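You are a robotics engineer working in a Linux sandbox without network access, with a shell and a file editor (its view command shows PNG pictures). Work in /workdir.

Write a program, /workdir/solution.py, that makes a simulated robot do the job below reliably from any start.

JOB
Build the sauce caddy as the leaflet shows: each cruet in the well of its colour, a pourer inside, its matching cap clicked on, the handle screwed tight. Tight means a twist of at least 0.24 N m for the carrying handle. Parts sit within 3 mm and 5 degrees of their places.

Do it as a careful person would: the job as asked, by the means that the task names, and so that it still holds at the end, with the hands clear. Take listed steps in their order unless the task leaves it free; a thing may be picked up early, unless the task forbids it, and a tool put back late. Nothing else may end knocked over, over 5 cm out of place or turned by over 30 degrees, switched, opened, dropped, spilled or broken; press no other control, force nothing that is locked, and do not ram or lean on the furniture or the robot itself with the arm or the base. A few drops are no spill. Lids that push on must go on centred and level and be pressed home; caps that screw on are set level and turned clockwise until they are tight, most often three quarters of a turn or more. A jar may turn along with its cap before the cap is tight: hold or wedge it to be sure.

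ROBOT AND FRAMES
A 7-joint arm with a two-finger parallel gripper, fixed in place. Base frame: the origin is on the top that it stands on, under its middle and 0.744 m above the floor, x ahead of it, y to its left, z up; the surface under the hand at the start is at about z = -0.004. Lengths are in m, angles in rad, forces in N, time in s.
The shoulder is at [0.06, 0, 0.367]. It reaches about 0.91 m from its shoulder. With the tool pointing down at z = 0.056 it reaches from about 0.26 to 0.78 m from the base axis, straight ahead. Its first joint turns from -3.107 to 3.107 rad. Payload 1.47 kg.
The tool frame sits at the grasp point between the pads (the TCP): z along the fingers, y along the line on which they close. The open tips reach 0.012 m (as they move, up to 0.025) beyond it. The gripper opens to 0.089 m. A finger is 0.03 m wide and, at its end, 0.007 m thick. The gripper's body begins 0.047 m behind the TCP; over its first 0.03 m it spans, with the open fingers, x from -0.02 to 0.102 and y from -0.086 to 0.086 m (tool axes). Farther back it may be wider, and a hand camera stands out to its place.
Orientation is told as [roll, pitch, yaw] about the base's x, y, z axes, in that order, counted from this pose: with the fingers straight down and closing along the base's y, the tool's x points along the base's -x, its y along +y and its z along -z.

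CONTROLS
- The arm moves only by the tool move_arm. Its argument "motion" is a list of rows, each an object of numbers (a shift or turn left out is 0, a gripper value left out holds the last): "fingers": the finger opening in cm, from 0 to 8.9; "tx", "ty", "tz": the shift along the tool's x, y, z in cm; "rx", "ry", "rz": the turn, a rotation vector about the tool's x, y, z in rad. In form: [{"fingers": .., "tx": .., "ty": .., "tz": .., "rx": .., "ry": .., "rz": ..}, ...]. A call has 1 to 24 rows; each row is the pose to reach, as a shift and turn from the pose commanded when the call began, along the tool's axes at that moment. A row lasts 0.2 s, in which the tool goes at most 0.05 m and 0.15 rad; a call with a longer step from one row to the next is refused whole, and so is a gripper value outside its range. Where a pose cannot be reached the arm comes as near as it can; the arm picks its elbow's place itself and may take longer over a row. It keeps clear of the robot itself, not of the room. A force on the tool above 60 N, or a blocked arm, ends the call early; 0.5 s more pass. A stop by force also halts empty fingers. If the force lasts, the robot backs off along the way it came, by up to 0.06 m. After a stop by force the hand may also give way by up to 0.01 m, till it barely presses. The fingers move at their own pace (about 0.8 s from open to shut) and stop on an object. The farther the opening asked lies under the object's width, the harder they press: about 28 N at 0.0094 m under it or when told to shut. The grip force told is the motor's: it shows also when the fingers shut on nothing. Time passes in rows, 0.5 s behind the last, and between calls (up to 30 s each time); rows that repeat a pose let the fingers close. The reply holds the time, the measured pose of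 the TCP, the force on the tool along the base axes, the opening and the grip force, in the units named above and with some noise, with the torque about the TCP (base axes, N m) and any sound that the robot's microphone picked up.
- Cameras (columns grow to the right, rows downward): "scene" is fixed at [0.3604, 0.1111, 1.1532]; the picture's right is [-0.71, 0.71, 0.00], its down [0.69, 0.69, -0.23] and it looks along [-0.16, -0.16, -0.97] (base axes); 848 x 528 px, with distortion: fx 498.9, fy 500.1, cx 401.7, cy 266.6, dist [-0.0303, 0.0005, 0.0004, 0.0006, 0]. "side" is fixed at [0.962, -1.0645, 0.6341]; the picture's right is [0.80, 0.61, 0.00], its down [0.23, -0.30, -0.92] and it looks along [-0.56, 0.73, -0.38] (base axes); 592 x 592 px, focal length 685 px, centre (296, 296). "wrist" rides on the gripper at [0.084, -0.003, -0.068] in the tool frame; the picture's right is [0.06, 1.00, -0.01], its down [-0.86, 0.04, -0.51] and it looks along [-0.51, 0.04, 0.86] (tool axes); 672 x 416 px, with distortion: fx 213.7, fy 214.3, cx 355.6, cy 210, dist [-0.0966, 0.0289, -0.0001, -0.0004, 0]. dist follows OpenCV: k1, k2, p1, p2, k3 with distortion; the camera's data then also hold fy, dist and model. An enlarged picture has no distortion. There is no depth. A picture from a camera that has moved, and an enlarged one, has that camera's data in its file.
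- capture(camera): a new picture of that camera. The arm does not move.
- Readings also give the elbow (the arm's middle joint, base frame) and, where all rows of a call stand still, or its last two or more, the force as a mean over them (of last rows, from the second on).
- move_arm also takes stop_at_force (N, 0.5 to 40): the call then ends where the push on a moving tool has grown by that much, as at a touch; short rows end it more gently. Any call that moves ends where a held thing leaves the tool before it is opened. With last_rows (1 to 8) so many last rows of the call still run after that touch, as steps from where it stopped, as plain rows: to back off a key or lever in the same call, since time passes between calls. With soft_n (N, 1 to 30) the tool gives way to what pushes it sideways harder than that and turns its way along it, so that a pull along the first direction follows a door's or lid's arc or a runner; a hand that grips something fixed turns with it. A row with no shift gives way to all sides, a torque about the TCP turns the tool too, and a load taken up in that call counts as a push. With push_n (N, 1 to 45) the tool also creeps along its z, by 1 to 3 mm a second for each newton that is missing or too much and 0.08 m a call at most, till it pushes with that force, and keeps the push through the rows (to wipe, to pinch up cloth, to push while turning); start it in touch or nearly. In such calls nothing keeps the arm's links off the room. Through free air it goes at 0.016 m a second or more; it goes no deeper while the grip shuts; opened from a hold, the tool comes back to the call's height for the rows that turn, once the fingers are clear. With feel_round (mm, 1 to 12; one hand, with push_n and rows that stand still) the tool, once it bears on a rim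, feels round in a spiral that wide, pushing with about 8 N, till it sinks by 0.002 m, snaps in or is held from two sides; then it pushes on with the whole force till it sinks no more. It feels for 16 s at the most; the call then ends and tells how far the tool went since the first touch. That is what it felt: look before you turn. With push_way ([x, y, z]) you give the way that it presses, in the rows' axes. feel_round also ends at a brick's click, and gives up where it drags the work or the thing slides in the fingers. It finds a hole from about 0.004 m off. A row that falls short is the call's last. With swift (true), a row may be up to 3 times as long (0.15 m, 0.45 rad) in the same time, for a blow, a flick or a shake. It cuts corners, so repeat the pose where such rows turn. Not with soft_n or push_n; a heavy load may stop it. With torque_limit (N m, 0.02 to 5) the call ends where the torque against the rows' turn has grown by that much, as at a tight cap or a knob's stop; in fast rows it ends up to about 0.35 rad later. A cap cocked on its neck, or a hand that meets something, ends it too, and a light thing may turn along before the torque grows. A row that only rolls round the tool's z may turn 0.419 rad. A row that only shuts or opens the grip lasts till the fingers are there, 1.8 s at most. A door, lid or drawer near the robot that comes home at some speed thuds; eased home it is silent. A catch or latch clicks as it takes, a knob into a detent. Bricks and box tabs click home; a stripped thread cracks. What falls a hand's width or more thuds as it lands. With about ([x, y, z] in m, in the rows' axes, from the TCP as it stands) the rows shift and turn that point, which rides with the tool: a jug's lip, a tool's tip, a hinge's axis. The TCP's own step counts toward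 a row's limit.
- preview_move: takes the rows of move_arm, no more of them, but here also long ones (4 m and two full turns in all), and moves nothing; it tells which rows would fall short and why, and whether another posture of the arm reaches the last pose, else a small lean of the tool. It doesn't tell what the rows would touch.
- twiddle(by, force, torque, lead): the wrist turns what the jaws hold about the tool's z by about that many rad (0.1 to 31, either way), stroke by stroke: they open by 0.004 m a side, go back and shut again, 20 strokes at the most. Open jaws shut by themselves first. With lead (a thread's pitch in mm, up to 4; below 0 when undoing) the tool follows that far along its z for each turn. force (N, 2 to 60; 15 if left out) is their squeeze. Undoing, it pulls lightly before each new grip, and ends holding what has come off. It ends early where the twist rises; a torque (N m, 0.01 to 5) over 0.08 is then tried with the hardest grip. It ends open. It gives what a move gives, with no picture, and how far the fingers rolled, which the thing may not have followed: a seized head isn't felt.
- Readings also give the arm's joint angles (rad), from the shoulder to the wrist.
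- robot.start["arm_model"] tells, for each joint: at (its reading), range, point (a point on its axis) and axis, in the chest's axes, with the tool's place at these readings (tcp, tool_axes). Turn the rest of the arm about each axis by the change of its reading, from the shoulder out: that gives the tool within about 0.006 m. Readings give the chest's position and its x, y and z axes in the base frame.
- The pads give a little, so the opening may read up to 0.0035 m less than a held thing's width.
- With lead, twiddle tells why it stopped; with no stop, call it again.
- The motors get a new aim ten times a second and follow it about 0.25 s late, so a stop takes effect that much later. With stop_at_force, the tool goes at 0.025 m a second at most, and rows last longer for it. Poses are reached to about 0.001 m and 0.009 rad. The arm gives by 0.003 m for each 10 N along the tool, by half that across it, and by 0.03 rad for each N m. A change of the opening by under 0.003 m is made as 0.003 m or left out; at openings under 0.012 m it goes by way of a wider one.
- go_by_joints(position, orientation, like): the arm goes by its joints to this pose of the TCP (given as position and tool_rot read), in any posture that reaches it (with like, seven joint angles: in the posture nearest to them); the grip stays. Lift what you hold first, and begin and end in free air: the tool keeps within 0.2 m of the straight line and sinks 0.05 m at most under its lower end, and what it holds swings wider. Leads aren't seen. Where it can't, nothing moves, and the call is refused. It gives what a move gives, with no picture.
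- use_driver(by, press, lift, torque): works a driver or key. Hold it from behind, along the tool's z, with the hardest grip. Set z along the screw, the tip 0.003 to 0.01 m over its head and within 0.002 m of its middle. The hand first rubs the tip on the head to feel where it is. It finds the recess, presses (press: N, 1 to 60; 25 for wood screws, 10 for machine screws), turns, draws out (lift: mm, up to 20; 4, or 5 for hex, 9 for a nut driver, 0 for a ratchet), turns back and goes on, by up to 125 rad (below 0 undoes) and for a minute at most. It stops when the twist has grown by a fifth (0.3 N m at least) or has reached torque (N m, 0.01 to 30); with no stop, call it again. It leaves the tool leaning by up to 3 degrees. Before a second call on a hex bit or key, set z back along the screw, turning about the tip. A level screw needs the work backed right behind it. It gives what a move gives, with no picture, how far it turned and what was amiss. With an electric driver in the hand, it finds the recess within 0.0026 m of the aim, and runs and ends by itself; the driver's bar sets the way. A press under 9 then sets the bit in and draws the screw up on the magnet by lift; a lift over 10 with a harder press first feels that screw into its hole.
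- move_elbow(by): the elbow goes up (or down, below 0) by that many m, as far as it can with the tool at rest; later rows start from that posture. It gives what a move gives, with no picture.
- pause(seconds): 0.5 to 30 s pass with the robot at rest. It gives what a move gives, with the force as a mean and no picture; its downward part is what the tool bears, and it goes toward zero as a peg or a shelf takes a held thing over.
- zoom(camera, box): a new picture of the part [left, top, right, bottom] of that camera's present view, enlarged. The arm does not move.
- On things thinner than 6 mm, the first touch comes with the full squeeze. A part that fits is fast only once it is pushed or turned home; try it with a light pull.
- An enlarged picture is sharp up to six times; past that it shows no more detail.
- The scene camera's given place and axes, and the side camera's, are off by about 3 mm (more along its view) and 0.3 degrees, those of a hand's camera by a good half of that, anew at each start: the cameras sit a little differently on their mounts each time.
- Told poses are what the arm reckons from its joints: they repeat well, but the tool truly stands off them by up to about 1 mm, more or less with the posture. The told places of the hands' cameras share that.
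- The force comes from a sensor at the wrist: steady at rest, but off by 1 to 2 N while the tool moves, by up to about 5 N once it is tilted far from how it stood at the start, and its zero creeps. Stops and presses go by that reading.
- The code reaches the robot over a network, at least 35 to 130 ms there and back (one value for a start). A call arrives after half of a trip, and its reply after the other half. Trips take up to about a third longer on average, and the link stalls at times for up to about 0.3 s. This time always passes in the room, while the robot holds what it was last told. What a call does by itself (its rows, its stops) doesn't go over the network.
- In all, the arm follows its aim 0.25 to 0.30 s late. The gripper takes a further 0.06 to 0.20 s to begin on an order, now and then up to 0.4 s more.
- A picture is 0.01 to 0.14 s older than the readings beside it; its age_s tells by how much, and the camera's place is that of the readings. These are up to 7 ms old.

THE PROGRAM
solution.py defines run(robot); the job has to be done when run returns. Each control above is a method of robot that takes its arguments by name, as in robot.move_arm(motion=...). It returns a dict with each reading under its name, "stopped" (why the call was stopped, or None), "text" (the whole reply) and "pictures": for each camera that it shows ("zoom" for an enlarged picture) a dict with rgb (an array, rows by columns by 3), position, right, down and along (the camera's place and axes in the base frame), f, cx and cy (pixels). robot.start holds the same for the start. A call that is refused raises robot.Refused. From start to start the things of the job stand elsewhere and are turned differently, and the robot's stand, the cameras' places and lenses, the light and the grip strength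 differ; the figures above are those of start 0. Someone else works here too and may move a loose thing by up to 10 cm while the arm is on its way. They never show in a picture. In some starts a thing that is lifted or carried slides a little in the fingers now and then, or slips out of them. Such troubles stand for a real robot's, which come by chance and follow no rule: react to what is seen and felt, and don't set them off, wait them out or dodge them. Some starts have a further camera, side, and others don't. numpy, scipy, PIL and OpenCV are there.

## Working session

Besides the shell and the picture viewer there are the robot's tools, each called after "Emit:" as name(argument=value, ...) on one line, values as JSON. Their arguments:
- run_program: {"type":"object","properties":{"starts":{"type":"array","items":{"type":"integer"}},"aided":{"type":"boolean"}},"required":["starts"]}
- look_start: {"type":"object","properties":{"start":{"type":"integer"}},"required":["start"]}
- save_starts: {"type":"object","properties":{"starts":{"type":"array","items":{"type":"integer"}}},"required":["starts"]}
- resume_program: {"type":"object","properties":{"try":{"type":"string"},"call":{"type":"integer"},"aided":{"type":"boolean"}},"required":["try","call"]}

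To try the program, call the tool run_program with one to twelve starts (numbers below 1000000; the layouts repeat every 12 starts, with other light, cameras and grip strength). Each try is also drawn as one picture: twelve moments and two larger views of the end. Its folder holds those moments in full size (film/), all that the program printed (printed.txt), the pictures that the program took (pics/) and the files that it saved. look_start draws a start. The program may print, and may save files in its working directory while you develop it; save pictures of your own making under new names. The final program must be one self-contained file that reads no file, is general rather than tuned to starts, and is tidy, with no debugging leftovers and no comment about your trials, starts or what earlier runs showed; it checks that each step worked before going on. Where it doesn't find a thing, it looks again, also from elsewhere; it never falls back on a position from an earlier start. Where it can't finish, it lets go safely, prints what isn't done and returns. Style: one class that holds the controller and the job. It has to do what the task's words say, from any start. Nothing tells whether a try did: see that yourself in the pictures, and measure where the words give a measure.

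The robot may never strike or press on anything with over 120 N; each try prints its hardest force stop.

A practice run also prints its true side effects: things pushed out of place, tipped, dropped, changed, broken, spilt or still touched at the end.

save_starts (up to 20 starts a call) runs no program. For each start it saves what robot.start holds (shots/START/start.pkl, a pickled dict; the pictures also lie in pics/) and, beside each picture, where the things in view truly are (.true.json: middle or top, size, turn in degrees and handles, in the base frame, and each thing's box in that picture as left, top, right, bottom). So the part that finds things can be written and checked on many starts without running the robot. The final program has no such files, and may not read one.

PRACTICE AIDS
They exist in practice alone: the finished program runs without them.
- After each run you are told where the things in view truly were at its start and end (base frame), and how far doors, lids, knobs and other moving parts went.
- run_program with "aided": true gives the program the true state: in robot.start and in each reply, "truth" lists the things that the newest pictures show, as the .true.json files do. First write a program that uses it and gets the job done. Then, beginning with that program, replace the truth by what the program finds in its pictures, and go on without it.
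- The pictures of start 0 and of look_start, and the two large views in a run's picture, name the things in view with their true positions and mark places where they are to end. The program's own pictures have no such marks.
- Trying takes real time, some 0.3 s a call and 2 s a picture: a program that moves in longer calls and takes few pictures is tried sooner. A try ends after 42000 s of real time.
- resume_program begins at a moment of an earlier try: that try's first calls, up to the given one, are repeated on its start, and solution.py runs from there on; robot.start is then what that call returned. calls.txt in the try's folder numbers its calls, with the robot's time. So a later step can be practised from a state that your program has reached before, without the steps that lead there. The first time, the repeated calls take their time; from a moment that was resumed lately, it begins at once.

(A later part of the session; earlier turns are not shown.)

```bash
cd /workdir && awk '/install sleeve/{f=1} f' runs/029_start31401/log.txt | cut -c1-260 | head -90
```

```text
  88.0 #53 > install sleeve None
  88.0 #53  > pick sleeve/None@[158.8, 64.6, -1.9] P[0.0, 0.0, 0.019, 0.0, 3.142]
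  88.0 #54   POSE P[0.161, 0.064, 0.036, -2.414, 0.6] cost 7.317 7.317
  88.0 #55   . m4  P[0.234, 0.245, 0.252, -2.045, 0.007] g37.2 F [-0.1, -0.1, 0.5] Mz -0.01 q 1.2 -0.5 -0.3 2.7 -0.2 0.9 -1.9 ;  
 119.8 #56   . go_by_joints  P[0.234, 0.245, 0.252, -2.043, 0.004] g37.2 F [0.0, 0.1, 0.0] Mz 0.01 q 1.0 -0.5 -0.1 2.7 -0.0 0.9 -2.0 ;  
 121.0 #57   . m3  P[0.277, 0.168, 0.181, -2.397, 0.009] g37.2 F [0.0, 0.0, 0.1] Mz -0.01 q 0.9 -0.4 -0.3 2.9 -0.2 0.7 -2.3 ;  
 122.2 #58   . m8  P[0.218, 0.055, 0.131, -2.646, 0.59] g37.2 F [0.0, 0.0, 0.1] Mz -0.02 q 0.8 -0.1 -0.7 2.8 0.1 1.0 -2.9 ;  
 124.5 #59   . go_by_joints  P[0.218, 0.055, 0.131, -2.647, 0.59] g37.2 F [-0.1, -0.2, 0.4] Mz -0.01 q 0.4 -0.1 -0.2 2.8 0.2 1.0 -3.0 ;  
 125.9 #60   . m1  P[0.217, 0.056, 0.118, -2.64, 0.6] g37.2 F [-0.1, -0.2, 0.1] Mz -0.01 q 0.4 -0.0 -0.2 2.8 0.2 0.9 -3.0 ;  
 126.8 #61   confirm view22 sleeve 0.88 shown 1.00 d [-1.0, -0.7, -1.7] yaw 0.000
 126.8 #62   . m4 {'stop_at_force': 6} P[0.179, 0.06, 0.063, -2.508, 0.6] g37.2 F [-0.2, -0.2, 0.3] Mz -0.03 q 0.0 0.2 0.2 2.9 0.3 0.6 -3.1 ;  
 130.2 #63   confirm view23 sleeve 0.94 shown 1.00 d [0.4, 0.2, -0.7] yaw 0.000
 130.2 #64   . m4 {'stop_at_force': 6} P[0.16, 0.064, 0.033, -2.418, 0.6] g37.2 F [0.0, 0.0, 0.2] Mz -0.01 q -0.0 0.3 0.3 2.9 0.3 0.5 -3.1 ;  
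 132.6 #65   . m1  P[0.16, 0.064, 0.033, -2.419, 0.6] g17.6 F [0.0, 0.0, 0.4] Mz -0.01 q -0.0 0.3 0.3 2.9 0.3 0.5 -3.1 ;  
 133.8 #66   . m3  P[0.161, 0.063, 0.053, -2.425, 0.6] g17.6 F [-0.1, -0.4, -0.4] Mz -0.05 q -0.1 0.2 0.3 3.0 0.3 0.6 -3.0 ;  
 135.1 #67   . m3  P[0.184, 0.06, 0.086, -2.526, 0.6] g17.6 F [0.1, -0.2, -0.3] Mz -0.02 q -0.1 0.1 0.3 2.9 0.3 0.8 -3.0 ;  
 136.4 #68   fit view24 sleeve  0.89 shown 0.69 d [-0.4, -0.3, 0.4] rot [0.0, 0.017, -0.0]
 136.4 #68   fit view24 sleeve  0.89 shown 0.68 d [-0.4, -0.3, 0.3] rot [0.001, 0.019, -0.0]
 136.4 #68  > insert P[0.0, 0.0, 0.019, 0.0, 3.142] True
 136.4 #69   POSE P[0.309, 0.124, 0.054, 1.357, 0.581] cost 4.0518 4.0518
 136.4 #70   . m3  P[0.183, 0.06, 0.149, -2.53, 0.601] g17.6 F [-0.2, -0.4, -0.4] Mz -0.04 q -0.1 -0.3 0.3 2.9 0.3 1.1 -3.0 ;  
 138.3 #71   . m24  P[0.286, 0.11, 0.152, -1.409, -0.002] g17.6 F [0.1, 0.0, -0.2] Mz 0.00 q -0.2 -0.5 0.8 3.0 0.6 0.6 -1.8 ;  
 143.8 #72   . m11  P[0.286, 0.112, 0.155, -0.633, 0.002] g17.6 F [-0.3, -0.1, -0.4] Mz 0.00 q -0.3 -0.6 0.9 3.0 0.8 0.7 -1.1 ;  
 146.6 #73   . go_by_joints  P[0.286, 0.112, 0.155, -0.633, 0.002] g17.6 F [-0.1, -0.1, -0.2] Mz 0.00 q -0.1 -0.5 0.7 3.0 0.5 0.6 -1.0 ;  
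 147.7 #74   . go_by_joints  P[0.286, 0.112, 0.155, -0.633, 0.004] g17.6 F [0.1, 0.1, -0.4] Mz 0.00 q 0.1 -0.4 0.4 3.0 0.3 0.6 -0.9 ;  
 148.9 #75   . go_by_joints  P[0.286, 0.112, 0.156, -0.633, 0.004] g17.6 F [0.0, 0.0, -0.3] Mz 0.00 q 0.4 -0.4 0.1 3.0 0.1 0.5 -0.7 ;  
 150.1 #76   . m24  P[0.3, 0.12, 0.16, 1.086, -0.004] g17.6 F [0.3, -0.2, -0.3] Mz 0.01 q 0.0 -0.4 0.5 2.9 0.3 0.6 0.8 ;  
 155.5 #77   . m12  P[0.309, 0.124, 0.162, 1.352, 0.588] g17.6 F [0.7, 0.4, -0.1] Mz -0.08 q -0.3 -0.6 1.3 2.9 -0.1 0.5 1.9 ;  
 158.6 #78   . go_by_joints  P[0.309, 0.124, 0.162, 1.352, 0.586] g17.6 F [0.8, 0.3, -0.2] Mz -0.06 q -0.2 -0.4 1.1 2.9 -0.4 0.6 2.1 ;  
 159.7 #79   . go_by_joints  P[0.309, 0.124, 0.162, 1.354, 0.586] g17.6 F [0.7, 0.1, -0.2] Mz -0.05 q 0.0 -0.3 0.8 2.9 -0.6 0.6 2.2 ;  
 160.8 #80   . go_by_joints  P[0.309, 0.124, 0.162, 1.353, 0.586] g17.6 F [0.7, 0.1, -0.3] Mz -0.06 q 0.3 -0.2 0.5 2.9 -0.8 0.7 2.3 ;  
 162.1 #81   . go_by_joints  P[0.309, 0.124, 0.162, 1.352, 0.586] g17.6 F [0.8, 0.3, 0.0] Mz -0.08 q 0.7 -0.2 0.1 2.9 -0.9 0.8 2.4 ;  
 163.3 #82   confirm view25 base 0.67 shown 0.71 d [0.5, -0.0, -0.3] yaw 0.001
 163.3 #83   fit view26 sleeve  0.45 shown 0.68 d [0.3, -1.4, -1.2] rot [-0.028, 0.004, -0.0]
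 163.3 #83   fit view26 sleeve  0.90 shown 0.75 d [-3.0, 2.9, -4.0] rot [0.161, 0.132, 0.0]
 163.3 #84   . m4  P[0.307, 0.128, 0.157, 1.369, 0.787] g17.6 F [1.0, 0.1, 0.1] Mz -0.09 q 0.7 -0.0 0.2 2.8 -1.0 1.0 2.7 ;  
 165.3 #85   . m2 {'stop_at_force': 6} P[0.308, 0.128, 0.121, 1.369, 0.786] g17.6 F [1.1, 0.0, 0.0] Mz -0.08 q 0.7 0.1 0.2 2.7 -1.1 0.9 2.8 ;  
 167.4 #86   . m24 {'stop_at_force': 5} P[0.308, 0.128, 0.118, 1.367, 0.786] g17.6 F [0.9, 0.6, 0.5] Mz -0.09 q 0.7 0.1 0.2 2.7 -1.1 0.9 2.8 ; STOP stopped in row 3: the force
 168.7 #86   SHORT sleeve [0.6365, -0.1267, 60.2072]
 168.7 #87   . m23 {'stop_at_force': 8} P[0.308, 0.128, 0.118, 1.368, 0.789] g17.6 F [0.9, 0.0, 0.6] Mz -0.09 q 0.7 0.1 0.2 2.7 -1.1 0.9 2.8 ; STOP stopped in row 3: the force
 169.8 #87   SHORT sleeve [0.7365, -0.0267, 60.3072]
 169.8 #88   . m3 {'push_n': 10, 'feel_round': 4, 'push_way': [-0.7096490720426566, -0.007045435743537387, 0.7045200894113526]} P[0.305, 0.13, 0.103, 1.373, 0.777] g17.6 F [1.2, 0.5, 1.3] Mz -0.06 q 0.7 0.2 0.2 2.7 -1.1 0.9 2.9 ; STOP the tool went since the f
 175.6 #88   FELT sleeve [-2.3635, 1.8733, 45.9072]
 175.6 #88  PRINT Trying again: the sleeve did not go in.
 175.6 #88  > back_off
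 175.6 #89   . m4  P[0.304, 0.13, 0.174, 1.376, 0.78] g17.6 F [1.1, -0.3, 0.1] Mz -0.07 q 0.7 -0.1 0.3 2.8 -0.9 1.0 2.6 ;  
 177.3 #89  > insert P[0.0, 0.0, 0.019, 0.0, 3.142] True
 177.3 #89   POSE None cost inf None
 177.3 #89   > set_down P[0.0, 0.0, 0.019, 0.0, 3.142]
 177.3 #90    POSE P[0.402, -0.031, 0.039, -1.368, 0.788] cost 3.2223 3.2223
 177.3 #91    . m19  P[0.333, 0.085, 0.168, 0.608, -0.001] g8.0 F [-0.2, 0.1, -0.1] Mz 0.00 q 0.8 -0.4 -0.6 2.9 -0.3 0.6 0.9 ; STOP heard: thud | stopped in row 19: the held thing left the tool; the commanded pose is now the measured one
 182.7 #91  PRINT Trying again: the sleeve slipped out of the fingers.
 182.7 #91  > back_off
 182.7 #92   . m4  P[0.332, 0.085, 0.238, 0.608, -0.0] g8.0 F [-0.1, 0.0, 0.1] Mz -0.01 q 0.8 -0.6 -0.5 2.8 -0.3 0.9 0.9 ;  
 184.1 #92  > search sleeve/None@[318.8, 89.3, -1.9]
 184.1 #93   . m15  P[0.35, 0.113, 0.24, 2.4, -0.002] g88.8 F [0.0, 0.1, -0.1] Mz 0.00 q 0.5 -0.4 -0.1 2.7 -0.1 0.8 2.5 ;  
 187.8 #95   . m14  P[0.349, 0.112, 0.24, 0.801, 0.003] g88.8 F [0.2, -0.1, 0.1] Mz 0.00 q 0.8 -0.5 -0.4 2.7 -0.3 0.9 1.0 ;  
 191.4 #96   . go_by_joints  P[0.349, 0.112, 0.24, 0.803, 0.003] g88.8 F [0.0, -0.1, 0.0] Mz 0.00 q 0.5 -0.4 -0.2 2.7 -0.1 0.9 0.9 ;  
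 192.5 #98   . m14  P[0.349, 0.112, 0.24, -0.807, 0.002] g88.8 F [-0.1, -0.3, -0.1] Mz 0.02 q 0.8 -0.5 -0.5 2.7 -0.3 0.9 -0.6 ;  
 196.1 #99   . go_by_joints  P[0.349, 0.112, 0.24, -0.806, 0.002] g88.8 F [-0.1, -0.3, 0.0] Mz 0.00 q 0.5 -0.4 -0.2 2.7 -0.1 0.8 -0.7 ;  
 197.3 #101   . m14  P[0.349, 0.112, 0.241, -2.406, 0.0] g88.8 F [0.0, -0.1, -0.2] Mz 0.00 q 0.8 -0.5 -0.4 2.7 -0.3 0.9 -2.2 ;  
 200.9 #102   . go_by_joints  P[0.349, 0.112, 0.24, -2.404, 0.0] g88.8 F [-0.1, -0.1, 0.1] Mz -0.01 q 0.5 -0.4 -0.1 2.7 -0.1 0.8 -2.4 ;  
 202.2 #103   fit view27 cap  0.93 shown 1.00 d [-0.8, 0.3, -0.0] rot [0.0, 0.0, 0.0]
 202.2 #103   fit view28 cap  0.92 shown 0.34 d [-0.7, -0.1, -0.0] rot [0.0, 0.0, 0.0]
 202.2 #103   fit view29 cap  0.92 shown 1.00 d [-0.9, 0.1, -0.0] rot [0.0, 0.0, 0.0]
 202.2 #103   fit view30 cap  0.94 shown 1.00 d [-0.7, 0.3, -0.0] rot [0.0, 0.0, 0.0]
 202.2 #103   fit view27 cap  0.91 shown 0.59 d [0.2, 0.4, 0.0] rot [0.0, 0.0, 0.0]
 202.2 #103   fit view28 cap  0.92 shown 0.63 d [0.3, 0.1, -0.0] rot [0.0, 0.0, 0.0]
 202.2 #103   fit view29 cap  0.91 shown 1.00 d [0.1, 0.2, -0.0] rot [0.0, 0.0, 0.0]
 202.2 #103   fit view30 cap  0.86 shown 1.00 d [0.4, 0.4, -0.0] rot [0.0, 0.0, 0.0]
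 202.2 #103   fit view27 cruet  0.72 shown 1.00 d [0.9, 1.1, -0.0] rot [0.0, 0.0, 0.0]
 202.2 #103   fit view28 cruet  0.18 shown 0.19 d [-11.4, 8.9, 0.0] rot [0.0, 0.0, 0.0]
 202.2 #103   fit view29 cruet  0.50 shown 0.28 d [3.6, 0.9, -0.0] rot [0.0, 0.0, 0.0]
 202.2 #103   fit view30 cruet  0.00 shown 0.00 d [0.0, 0.0, 0.0] rot [0.0, 0.0, 0.0]
 202.2 #103   fit view27 cap  0.79 shown 1.00 d [-0.8, 0.1, -0.0] rot [0.0, 0.0, 0.0]
 202.2 #103   fit view28 cap  0.77 shown 1.00 d [-0.7, -0.2, -0.0] rot [0.0, 0.0, 0.0]
 202.2 #103   fit view29 cap  0.76 shown 1.00 d [-0.6, -0.0, -0.0] rot [0.0, 0.0, 0.0]
 202.2 #103   fit view30 cap  0.00 shown 0.12 d [-1.0, 0.0, 0.0] rot [0.0, 0.0, 0.0]
 202.2 #103   fit view27 cruet  0.58 shown 1.00 d [-0.8, 0.5, -0.0] rot [0.0, 0.0, 0.0]
 202.2 #103   fit view28 cruet  0.59 shown 0.76 d [-0.8, -0.0, -0.0] rot [0.0, 0.0, 0.0]
 202.2 #103   fit view29 cruet  0.58 shown 1.00 d [-0.8, 0.4, -0.0] rot [0.0, 0.0, 0.0]
 202.2 #103   fit view30 cruet  0.43 shown 0.14 d [2.0, -0.5, -0.0] rot [0.0, 0.0, 0.0]
 202.2 #103   fit view27 pourer  0.66 shown 1.00 d [0.0, 0.1, 0.0] rot [0.0, 0.0, 0.0]
 202.2 #103   fit view28 pourer  0.82 shown 1.00 d [0.0, -0.2, -0.0] rot [0.0, 0.0, 0.0]
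 202.2 #103   fit view29 pourer  0.88 shown 0.13 d [1.0, -0.1, -0.0] rot [0.0, 0.0, 0.0]
 202.2 #103   fit view30 pourer  0.69 shown 1.00 d [0.1, 0.1, -0.0] rot [0.0, 0.0, 0.0]
 202.2 #103   fit view27 handle  0.00 shown 0.00 d [0.0, 0.0, 0.0] rot [0.0, 0.0, 0.0]
 202.2 #103   fit view28 handle  0.53 shown 1.00 d [-0.8, -0.5, 0.0] rot [0.0, 0.0, -0.007]
 202.2 #103   fit view29 handle  0.58 shown 1.00 d [-0.6, 0.3, 0.0] rot [-0.0, -0.0, -0.0]
 202.2 #103   fit view30 handle  0.63 shown 1.00 d [-0.6, 0.1, 0.0] rot [-0.0, -0.0, -0.001]
```

```bash
cd /workdir && awk '/install cap green/{f=1} f' runs/029_start31405/log.txt | grep -v "fit view.*rot \[0.0, 0.0, 0.0\]$" | cut -c1-250 | head -100
```

```text
 823.0 #535 > install cap green
 823.0 #535  > pick cap/green@[584.4, -183.9, -7.8] P[0.019, -0.06, 0.093, 0.972, 3.142]
 823.0 #536   POSE P[0.584, -0.184, 0.032, -0.45, 0.0] cost 1.0404 1.0404
 823.0 #537   . m1  P[0.41, 0.132, 0.179, 0.139, -0.031] g52.1 F [0.7, -0.3, -0.2] Mz -0.01 q 0.4 -0.0 -0.1 2.5 -0.0 0.7 0.1 ;  
 825.6 #538   . m4  P[0.477, 0.01, 0.16, -0.085, -0.003] g52.1 F [0.4, -0.1, -0.1] Mz -0.01 q 0.2 0.1 -0.2 2.4 0.1 0.6 -0.1 ;  
 827.0 #539   . m6  P[0.585, -0.184, 0.132, -0.45, 0.001] g52.1 F [0.6, 0.2, -0.3] Mz 0.00 q -0.1 0.6 -0.2 1.9 0.2 0.7 -0.6 ;  
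 828.9 #540   confirm view130 cap 0.88 shown 1.00 d [0.5, -1.0, -0.7] yaw 0.000
 828.9 #541   . m4 {'stop_at_force': 6} P[0.584, -0.185, 0.065, -0.453, 0.005] g52.1 F [0.5, -0.3, 0.1] Mz -0.01 q -0.1 0.7 -0.2 1.9 0.2 0.6 -0.6 ;  
 832.3 #542   confirm view131 cap 0.85 shown 1.00 d [-0.2, 0.3, -0.5] yaw 0.000
 832.3 #543   . m4 {'stop_at_force': 6} P[0.584, -0.185, 0.031, -0.451, -0.0] g52.1 F [0.4, -0.3, 0.1] Mz -0.01 q -0.2 0.8 -0.2 1.8 0.2 0.5 -0.6 ;  
 834.4 #544   . m1  P[0.584, -0.185, 0.031, -0.451, -0.0] g34.0 F [0.6, -0.3, 0.3] Mz -0.01 q -0.2 0.8 -0.2 1.8 0.2 0.5 -0.6 ;  
 835.6 #545   . m3  P[0.584, -0.185, 0.05, -0.453, 0.0] g34.0 F [0.4, -0.3, -0.4] Mz -0.01 q -0.2 0.7 -0.2 1.9 0.2 0.6 -0.6 ;  
 836.8 #546   . m2  P[0.584, -0.185, 0.09, -0.451, -0.002] g34.0 F [0.4, -0.2, -0.1] Mz -0.01 q -0.1 0.7 -0.2 1.9 0.2 0.6 -0.6 ;  
 838.0 #547   fit view132 cap  0.73 shown 0.70 d [0.1, 0.4, 0.7] rot [0.0, 0.021, -0.0]
 838.0 #547   fit view132 cap  0.66 shown 0.68 d [0.5, 0.5, 0.3] rot [0.018, -0.037, -0.0]
 838.0 #547  > insert P[0.019, -0.06, 0.093, 0.972, 3.142] True
 838.0 #548   POSE P[0.413, 0.059, 0.124, 0.752, 0.021] cost 1.186 1.186
 838.0 #549   . m8  P[0.514, -0.084, 0.126, 0.045, 0.0] g24.1 F [0.6, -0.5, -0.5] Mz -0.01 q 0.2 0.3 -0.3 2.3 0.2 0.6 -0.1 ; STOP stopped in row 6: the held thing left the tool; the commanded pose is now the measured one
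 840.0 #549  PRINT Trying again: the cap slipped out of the fingers.
 840.0 #549  > back_off
 840.0 #550   . m4  P[0.514, -0.084, 0.196, 0.043, -0.0] g24.1 F [0.5, -0.4, -0.2] Mz 0.00 q 0.2 0.2 -0.4 2.2 0.1 0.7 -0.0 ;  
 841.4 #550  > search cap/green@[515.4, -84.3, -7.8]
 841.4 #551   . m10  P[0.507, -0.089, 0.218, 1.223, -0.0] g88.4 F [0.7, -0.4, -0.3] Mz -0.01 q 0.3 0.1 -0.5 2.3 0.1 0.8 1.2 ;  
 844.0 #552   . go_by_joints  P[0.507, -0.089, 0.219, 1.222, -0.0] g88.4 F [0.7, -0.3, 0.2] Mz -0.01 q -0.1 0.1 -0.1 2.3 0.0 0.8 1.2 ;  
 845.3 #553   . m10  P[0.5, -0.095, 0.239, 2.402, -0.002] g88.4 F [0.4, -0.4, 0.0] Mz -0.01 q -0.1 0.1 -0.2 2.3 0.0 0.8 2.4 ;  
 847.9 #555   . m14  P[0.5, -0.094, 0.24, 0.801, 0.003] g88.4 F [0.6, -0.3, -0.1] Mz -0.01 q -0.1 0.1 -0.1 2.2 0.0 0.8 0.8 ;  
 851.5 #557   . m1  P[0.5, -0.094, 0.24, 0.804, -0.0] g88.4 F [0.4, -0.4, -0.2] Mz -0.01 q -0.1 0.0 -0.1 2.3 0.0 0.8 0.8 ;  
 852.4 #558   . m14  P[0.5, -0.095, 0.24, -0.806, 0.004] g88.4 F [0.6, -0.2, -0.1] Mz 0.00 q -0.1 0.0 -0.1 2.2 0.0 0.8 -0.8 ;  
 855.8 #560   . m14  P[0.5, -0.094, 0.24, -2.398, -0.004] g88.4 F [0.4, -0.3, -0.2] Mz -0.01 q -0.2 0.0 -0.0 2.2 -0.0 0.8 -2.4 ;  
 859.3 #561   sightings cap 0.82/337[552, -5] 0.80/488[552, -5]t180y61
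 859.3 #562   . m2  P[0.5, -0.094, 0.29, -2.398, -0.003] g88.4 F [0.3, -0.1, -0.2] Mz 0.00 q -0.2 -0.0 -0.0 2.2 -0.0 1.0 -2.4 ;  
 868.4 #565   . m14  P[0.5, -0.095, 0.289, -0.8, 0.001] g88.4 F [0.5, -0.2, 0.0] Mz 0.00 q -0.2 -0.0 -0.0 2.2 0.0 1.0 -0.8 ;  
 872.0 #568   . m1  P[0.5, -0.095, 0.289, -0.803, 0.002] g88.4 F [0.6, -0.1, 0.1] Mz -0.01 q -0.2 -0.0 -0.0 2.2 -0.0 1.0 -0.8 ;  
 873.1 #569   . m14  P[0.5, -0.094, 0.291, 0.803, 0.002] g88.4 F [0.5, -0.5, -0.1] Mz -0.01 q -0.2 -0.0 -0.0 2.2 -0.0 1.0 0.8 ;  
 876.5 #572   . m14  P[0.5, -0.094, 0.29, 2.4, -0.004] g88.4 F [0.7, -0.3, 0.0] Mz -0.01 q -0.2 -0.0 -0.0 2.2 0.0 1.0 2.4 ;  
 880.1 #574   sightings cap 0.82/533[552, -5] 0.79/772[551, -5]t180y53 0.41/63[790, -276]t90y66 0.40/67[473, 334]t89y166 0.40/103[765, -265]t89y-23 0.40/188[596, 177]t89y87 0.36/130[596, 177] 0.35/177[627, 184]t180y-10
 880.1 #575   . m3  P[0.572, -0.094, 0.33, 2.401, 0.005] g88.4 F [0.5, -0.4, -0.3] Mz -0.01 q -0.2 0.2 0.0 1.8 -0.0 1.1 2.4 ;  
 901.8 #578   . m14  P[0.571, -0.095, 0.33, 0.797, -0.002] g88.4 F [0.5, -0.2, -0.1] Mz 0.00 q -0.3 0.2 0.1 1.8 -0.0 1.1 0.8 ;  
 905.4 #581   . m14  P[0.571, -0.094, 0.33, -0.798, 0.002] g88.4 F [0.6, -0.5, -0.2] Mz -0.01 q -0.4 0.2 0.2 1.8 -0.0 1.1 -0.8 ;  
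 909.0 #584   . m14  P[0.571, -0.094, 0.33, -2.405, -0.007] g88.4 F [0.6, -0.3, -0.5] Mz -0.01 q -0.5 0.2 0.4 1.8 -0.1 1.1 -2.4 ;  
 912.7 #585   . go_by_joints  P[0.571, -0.093, 0.33, -2.402, -0.007] g88.4 F [0.5, -0.3, -0.1] Mz -0.01 q -0.2 0.2 0.0 1.8 -0.0 1.1 -2.4 ;  
 913.9 #587   sightings cap 0.79/529[552, -5] 0.61/757[552, -5]t180y-8 0.43/351[763, -322]t90y-52 0.42/242[757, -315]t90y131 0.42/407[767, -265]t90y-41 0.41/347[763, -325]t89y-40 0.38/405[766, -265]t90y-31 0.38/288[747, -303]
 913.9 #588   . m6  P[0.493, -0.288, 0.33, -2.402, 0.004] g88.4 F [0.2, 0.1, -0.5] Mz -0.02 q -0.4 0.2 -0.2 1.8 0.0 1.1 -2.4 ;  
 941.6 #591   . m14  P[0.493, -0.288, 0.33, -0.796, -0.005] g88.4 F [0.4, -0.5, -0.2] Mz -0.01 q -0.3 0.2 -0.3 1.8 0.0 1.1 -0.8 ;  
 945.3 #592   . go_by_joints  P[0.493, -0.288, 0.33, -0.799, -0.005] g88.4 F [0.6, -0.3, -0.4] Mz -0.01 q -0.5 0.2 -0.1 1.8 0.0 1.1 -0.8 ;  
 946.4 #595   . m14  P[0.493, -0.287, 0.33, 0.809, 0.0] g88.4 F [0.4, -0.2, -0.4] Mz -0.01 q -0.4 0.2 -0.2 1.8 0.0 1.1 0.8 ;  
 950.1 #598   . m14  P[0.493, -0.288, 0.33, 2.392, 0.0] g88.4 F [0.3, -0.4, -0.4] Mz -0.01 q -0.3 0.2 -0.3 1.8 0.1 1.1 2.3 ;  
 953.7 #599   . go_by_joints  P[0.493, -0.288, 0.33, 2.393, 0.0] g88.4 F [0.3, -0.3, -0.5] Mz -0.01 q -0.6 0.2 -0.0 1.8 0.0 1.1 2.4 ;  
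 954.7 #601   sightings cap 0.86/307[552, -5]t180y94 0.85/219[552, -4] 0.57/172[552, -5]t90y-97 0.48/63[666, 69]t89y139 0.47/175[552, -4]t90y-113 0.45/42[257, -759]t89y-36 0.45/60[858, -408]t89y-112 0.44/380[767, -328]t89y-7
 954.7 #601   > inspect cap/green@[515.4, -84.3, -7.8] [0.5523, -0.0037, 0.01]
 954.7 #602    POSE P[0.552, -0.004, 0.11, 1.8, 0.0] cost 1.1904 1.1904
 954.7 #603    . m5  P[0.523, -0.144, 0.225, 2.096, 0.003] g88.4 F [0.4, -0.3, -0.3] Mz -0.01 q -0.4 0.2 0.1 2.1 -0.0 0.8 2.1 ;  
 978.4 #604    . m5  P[0.551, -0.003, 0.123, 1.795, -0.003] g88.4 F [0.6, -0.4, 0.1] Mz -0.01 q -0.3 0.4 0.3 2.2 -0.2 0.6 1.9 ;  
 980.1 #605    . m1  P[0.553, -0.004, 0.11, 1.795, 0.0] g88.4 F [0.2, -0.6, -0.1] Mz 0.00 q -0.3 0.5 0.2 2.2 -0.2 0.6 1.9 ;  
 980.9 #607    POSE P[0.552, -0.004, 0.11, 0.3, 0.0] cost 1.1155 1.1155
 980.9 #608    . m1  P[0.552, -0.004, 0.122, 1.794, 0.0] g88.4 F [0.4, -0.3, -0.2] Mz -0.01 q -0.3 0.4 0.3 2.2 -0.2 0.6 1.9 ;  
 982.2 #609    . m13  P[0.553, -0.004, 0.123, 0.305, -0.005] g88.4 F [0.4, -0.5, -0.1] Mz -0.01 q -0.5 0.5 0.5 2.1 -0.4 0.6 0.6 ;  
 985.5 #610    . go_by_joints  P[0.553, -0.005, 0.123, 0.301, -0.007] g88.4 F [0.4, -0.3, -0.2] Mz -0.01 q -0.3 0.4 0.3 2.1 -0.2 0.6 0.4 ;  
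 986.7 #611    . m1  P[0.552, -0.003, 0.11, 0.306, 0.0] g88.4 F [0.3, -0.5, -0.1] Mz -0.02 q -0.3 0.5 0.2 2.2 -0.2 0.6 0.4 ;  
 987.5 #613    POSE P[0.552, -0.004, 0.11, -0.6, 0.0] cost 1.1369 1.1369
 987.5 #614    . m1  P[0.552, -0.003, 0.122, 0.304, 0.002] g88.4 F [0.2, -0.2, -0.4] Mz -0.01 q -0.3 0.4 0.3 2.2 -0.2 0.6 0.4 ;  
 989.6 #615    . m8  P[0.552, -0.003, 0.122, -0.603, -0.002] g88.4 F [0.1, -0.1, -0.1] Mz -0.01 q -0.4 0.4 0.4 2.1 -0.3 0.6 -0.4 ;  
 991.8 #616    . go_by_joints  P[0.552, -0.004, 0.122, -0.601, -0.002] g88.4 F [0.5, -0.6, -0.3] Mz -0.02 q -0.2 0.4 0.2 2.2 -0.1 0.6 -0.5 ;  
 992.9 #617    . m1  P[0.552, -0.003, 0.111, -0.601, -0.002] g88.4 F [0.3, -0.2, -0.3] Mz -0.02 q -0.2 0.4 0.2 2.2 -0.1 0.6 -0.5 ;  
 993.7 #619    POSE P[0.552, -0.004, 0.11, -1.95, 0.0] cost 1.198 1.198
 993.7 #620    . m1  P[0.553, -0.004, 0.122, -0.604, -0.004] g88.4 F [0.3, -0.3, -0.3] Mz -0.02 q -0.2 0.4 0.2 2.1 -0.1 0.6 -0.5 ;  
 995.1 #621    . m12  P[0.553, -0.004, 0.123, -1.945, 0.002] g88.4 F [0.3, -0.1, 0.1] Mz -0.02 q -0.4 0.5 0.4 2.1 -0.3 0.6 -1.7 ;  
 998.1 #622    . go_by_joints  P[0.553, -0.003, 0.122, -1.947, 0.002] g88.4 F [0.3, -0.1, -0.3] Mz -0.02 q -0.2 0.4 0.2 2.2 -0.1 0.6 -1.9 ;  
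 999.2 #623    . m1  P[0.553, -0.004, 0.11, -1.949, 0.002] g88.4 F [0.2, -0.4, -0.1] Mz -0.01 q -0.2 0.4 0.2 2.2 -0.1 0.5 -1.9 ;  
1000.0 #624    sightings cap 0.81/1408[552, -5]t180y-70 0.73/952[552, -5]
1000.0 #624    fit view161 cap  0.30 shown 1.00 d [1.0, -5.0, 0.0] rot [0.0, -0.0, 0.006]
1000.0 #624    fit view161 cap  0.31 shown 1.00 d [0.9, -0.8, 0.0] rot [0.0, -0.0, -0.047]
1000.0 #624    fit view161 cap  0.29 shown 1.00 d [-4.9, 3.8, 0.0] rot [-0.0, 0.0, 0.034]
1000.0 #624    fit view161 cap  0.28 shown 1.00 d [-3.3, 3.8, -0.0] rot [-0.0, 0.0, 0.033]
1000.0 #624    fit view161 cap  0.30 shown 1.00 d [-2.4, 2.8, 0.0] rot [0.0, -0.0, -0.018]
1000.0 #624    fit view161 cap  0.29 shown 1.00 d [-2.3, 2.0, 0.0] rot [0.0, -0.0, 0.015]
1000.0 #624    fit view161 cap  0.35 shown 1.00 d [-0.3, -0.0, 0.0] rot [0.0, -0.0, -0.017]
1000.0 #624    fit view161 cap  0.36 shown 1.00 d [-0.4, 0.2, 0.0] rot [0.0, -0.0, 0.002]
1000.0 #624    fit view161 cap  0.32 shown 1.00 d [0.1, 0.1, 0.0] rot [0.0, 0.0, -0.008]
1000.0 #624    fit view161 cap  0.28 shown 1.00 d [2.3, 0.8, 0.0] rot [-0.0, -0.0, 0.004]
1000.0 #624    fit view161 cap  0.26 shown 1.00 d [2.8, 1.5, 0.0] rot [-0.0, -0.0, -0.002]
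1000.0 #624    fit view161 cap  0.24 shown 1.00 d [4.6, 2.9, 0.0] rot [-0.0, -0.0, -0.015]
1000.0 #624    fit view161 cap  0.25 shown 1.00 d [6.3, 3.9, -0.0] rot [0.0, 0.0, 0.005]
1000.0 #624    fit view161 cap  0.32 shown 1.00 d [0.5, 0.3, 0.0] rot [-0.0, -0.0, 0.062]
1000.0 #624    fit view161 cap  0.27 shown 1.00 d [0.0, 1.7, 0.0] rot [0.0, 0.0, -0.044]
1000.0 #624    fit view161 cap  0.29 shown 1.00 d [-0.8, -4.2, 0.0] rot [0.0, -0.0, 0.012]
1000.0 #624    fit view161 cap  0.25 shown 1.00 d [-1.3, 7.5, -0.0] rot [-0.0, -0.0, 0.008]
1000.0 #624    fit view161 cap  0.29 shown 1.00 d [-3.4, 5.9, -0.0] rot [-0.0, 0.0, -0.041]
1000.0 #624    fit view161 cap  0.29 shown 1.00 d [-6.2, 3.6, 0.0] rot [0.0, -0.0, 0.005]
1000.0 #624    fit view161 cap  0.27 shown 1.00 d [-6.1, 0.3, -0.0] rot [-0.0, 0.0, 0.002]
1000.0 #624    fit view161 cap  0.29 shown 1.00 d [-3.7, 2.8, 0.0] rot [0.0, -0.0, 0.013]
1000.0 #624    fit view161 cap  0.35 shown 1.00 d [-0.8, -0.8, 0.0] rot [-0.0, 0.0, 0.033]
1000.0 #624    fit view161 cap  0.34 shown 1.00 d [0.7, -1.4, 0.0] rot [-0.0, 0.0, -0.041]
1000.0 #624    fit view161 cap  0.34 shown 1.00 d [-0.7, -1.1, 0.0] rot [-0.0, -0.0, 0.034]
1000.0 #624    fit view161 cap  0.29 shown 1.00 d [1.0, -1.1, -0.0] rot [-0.0, -0.0, 0.012]
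1000.0 #624    fit view161 cap  0.25 shown 1.00 d [4.1, 0.1, 0.0] rot [0.0, 0.0, -0.036]
1000.0 #624    fit view161 cap  0.31 shown 1.00 d [6.4, -2.3, -0.0] rot [-0.0, -0.0, -0.047]
1000.0 #624    fit view161 cap  0.26 shown 1.00 d [8.0, 0.0, 0.0] rot [-0.0, -0.0, 0.025]
1000.0 #624    fit view161 cap  0.29 shown 1.00 d [7.7, 3.3, -0.0] rot [0.0, 0.0, -0.029]
1000.0 #624    fit view161 cap  0.30 shown 1.00 d [4.6, 6.2, -0.0] rot [-0.0, 0.0, 0.005]
```

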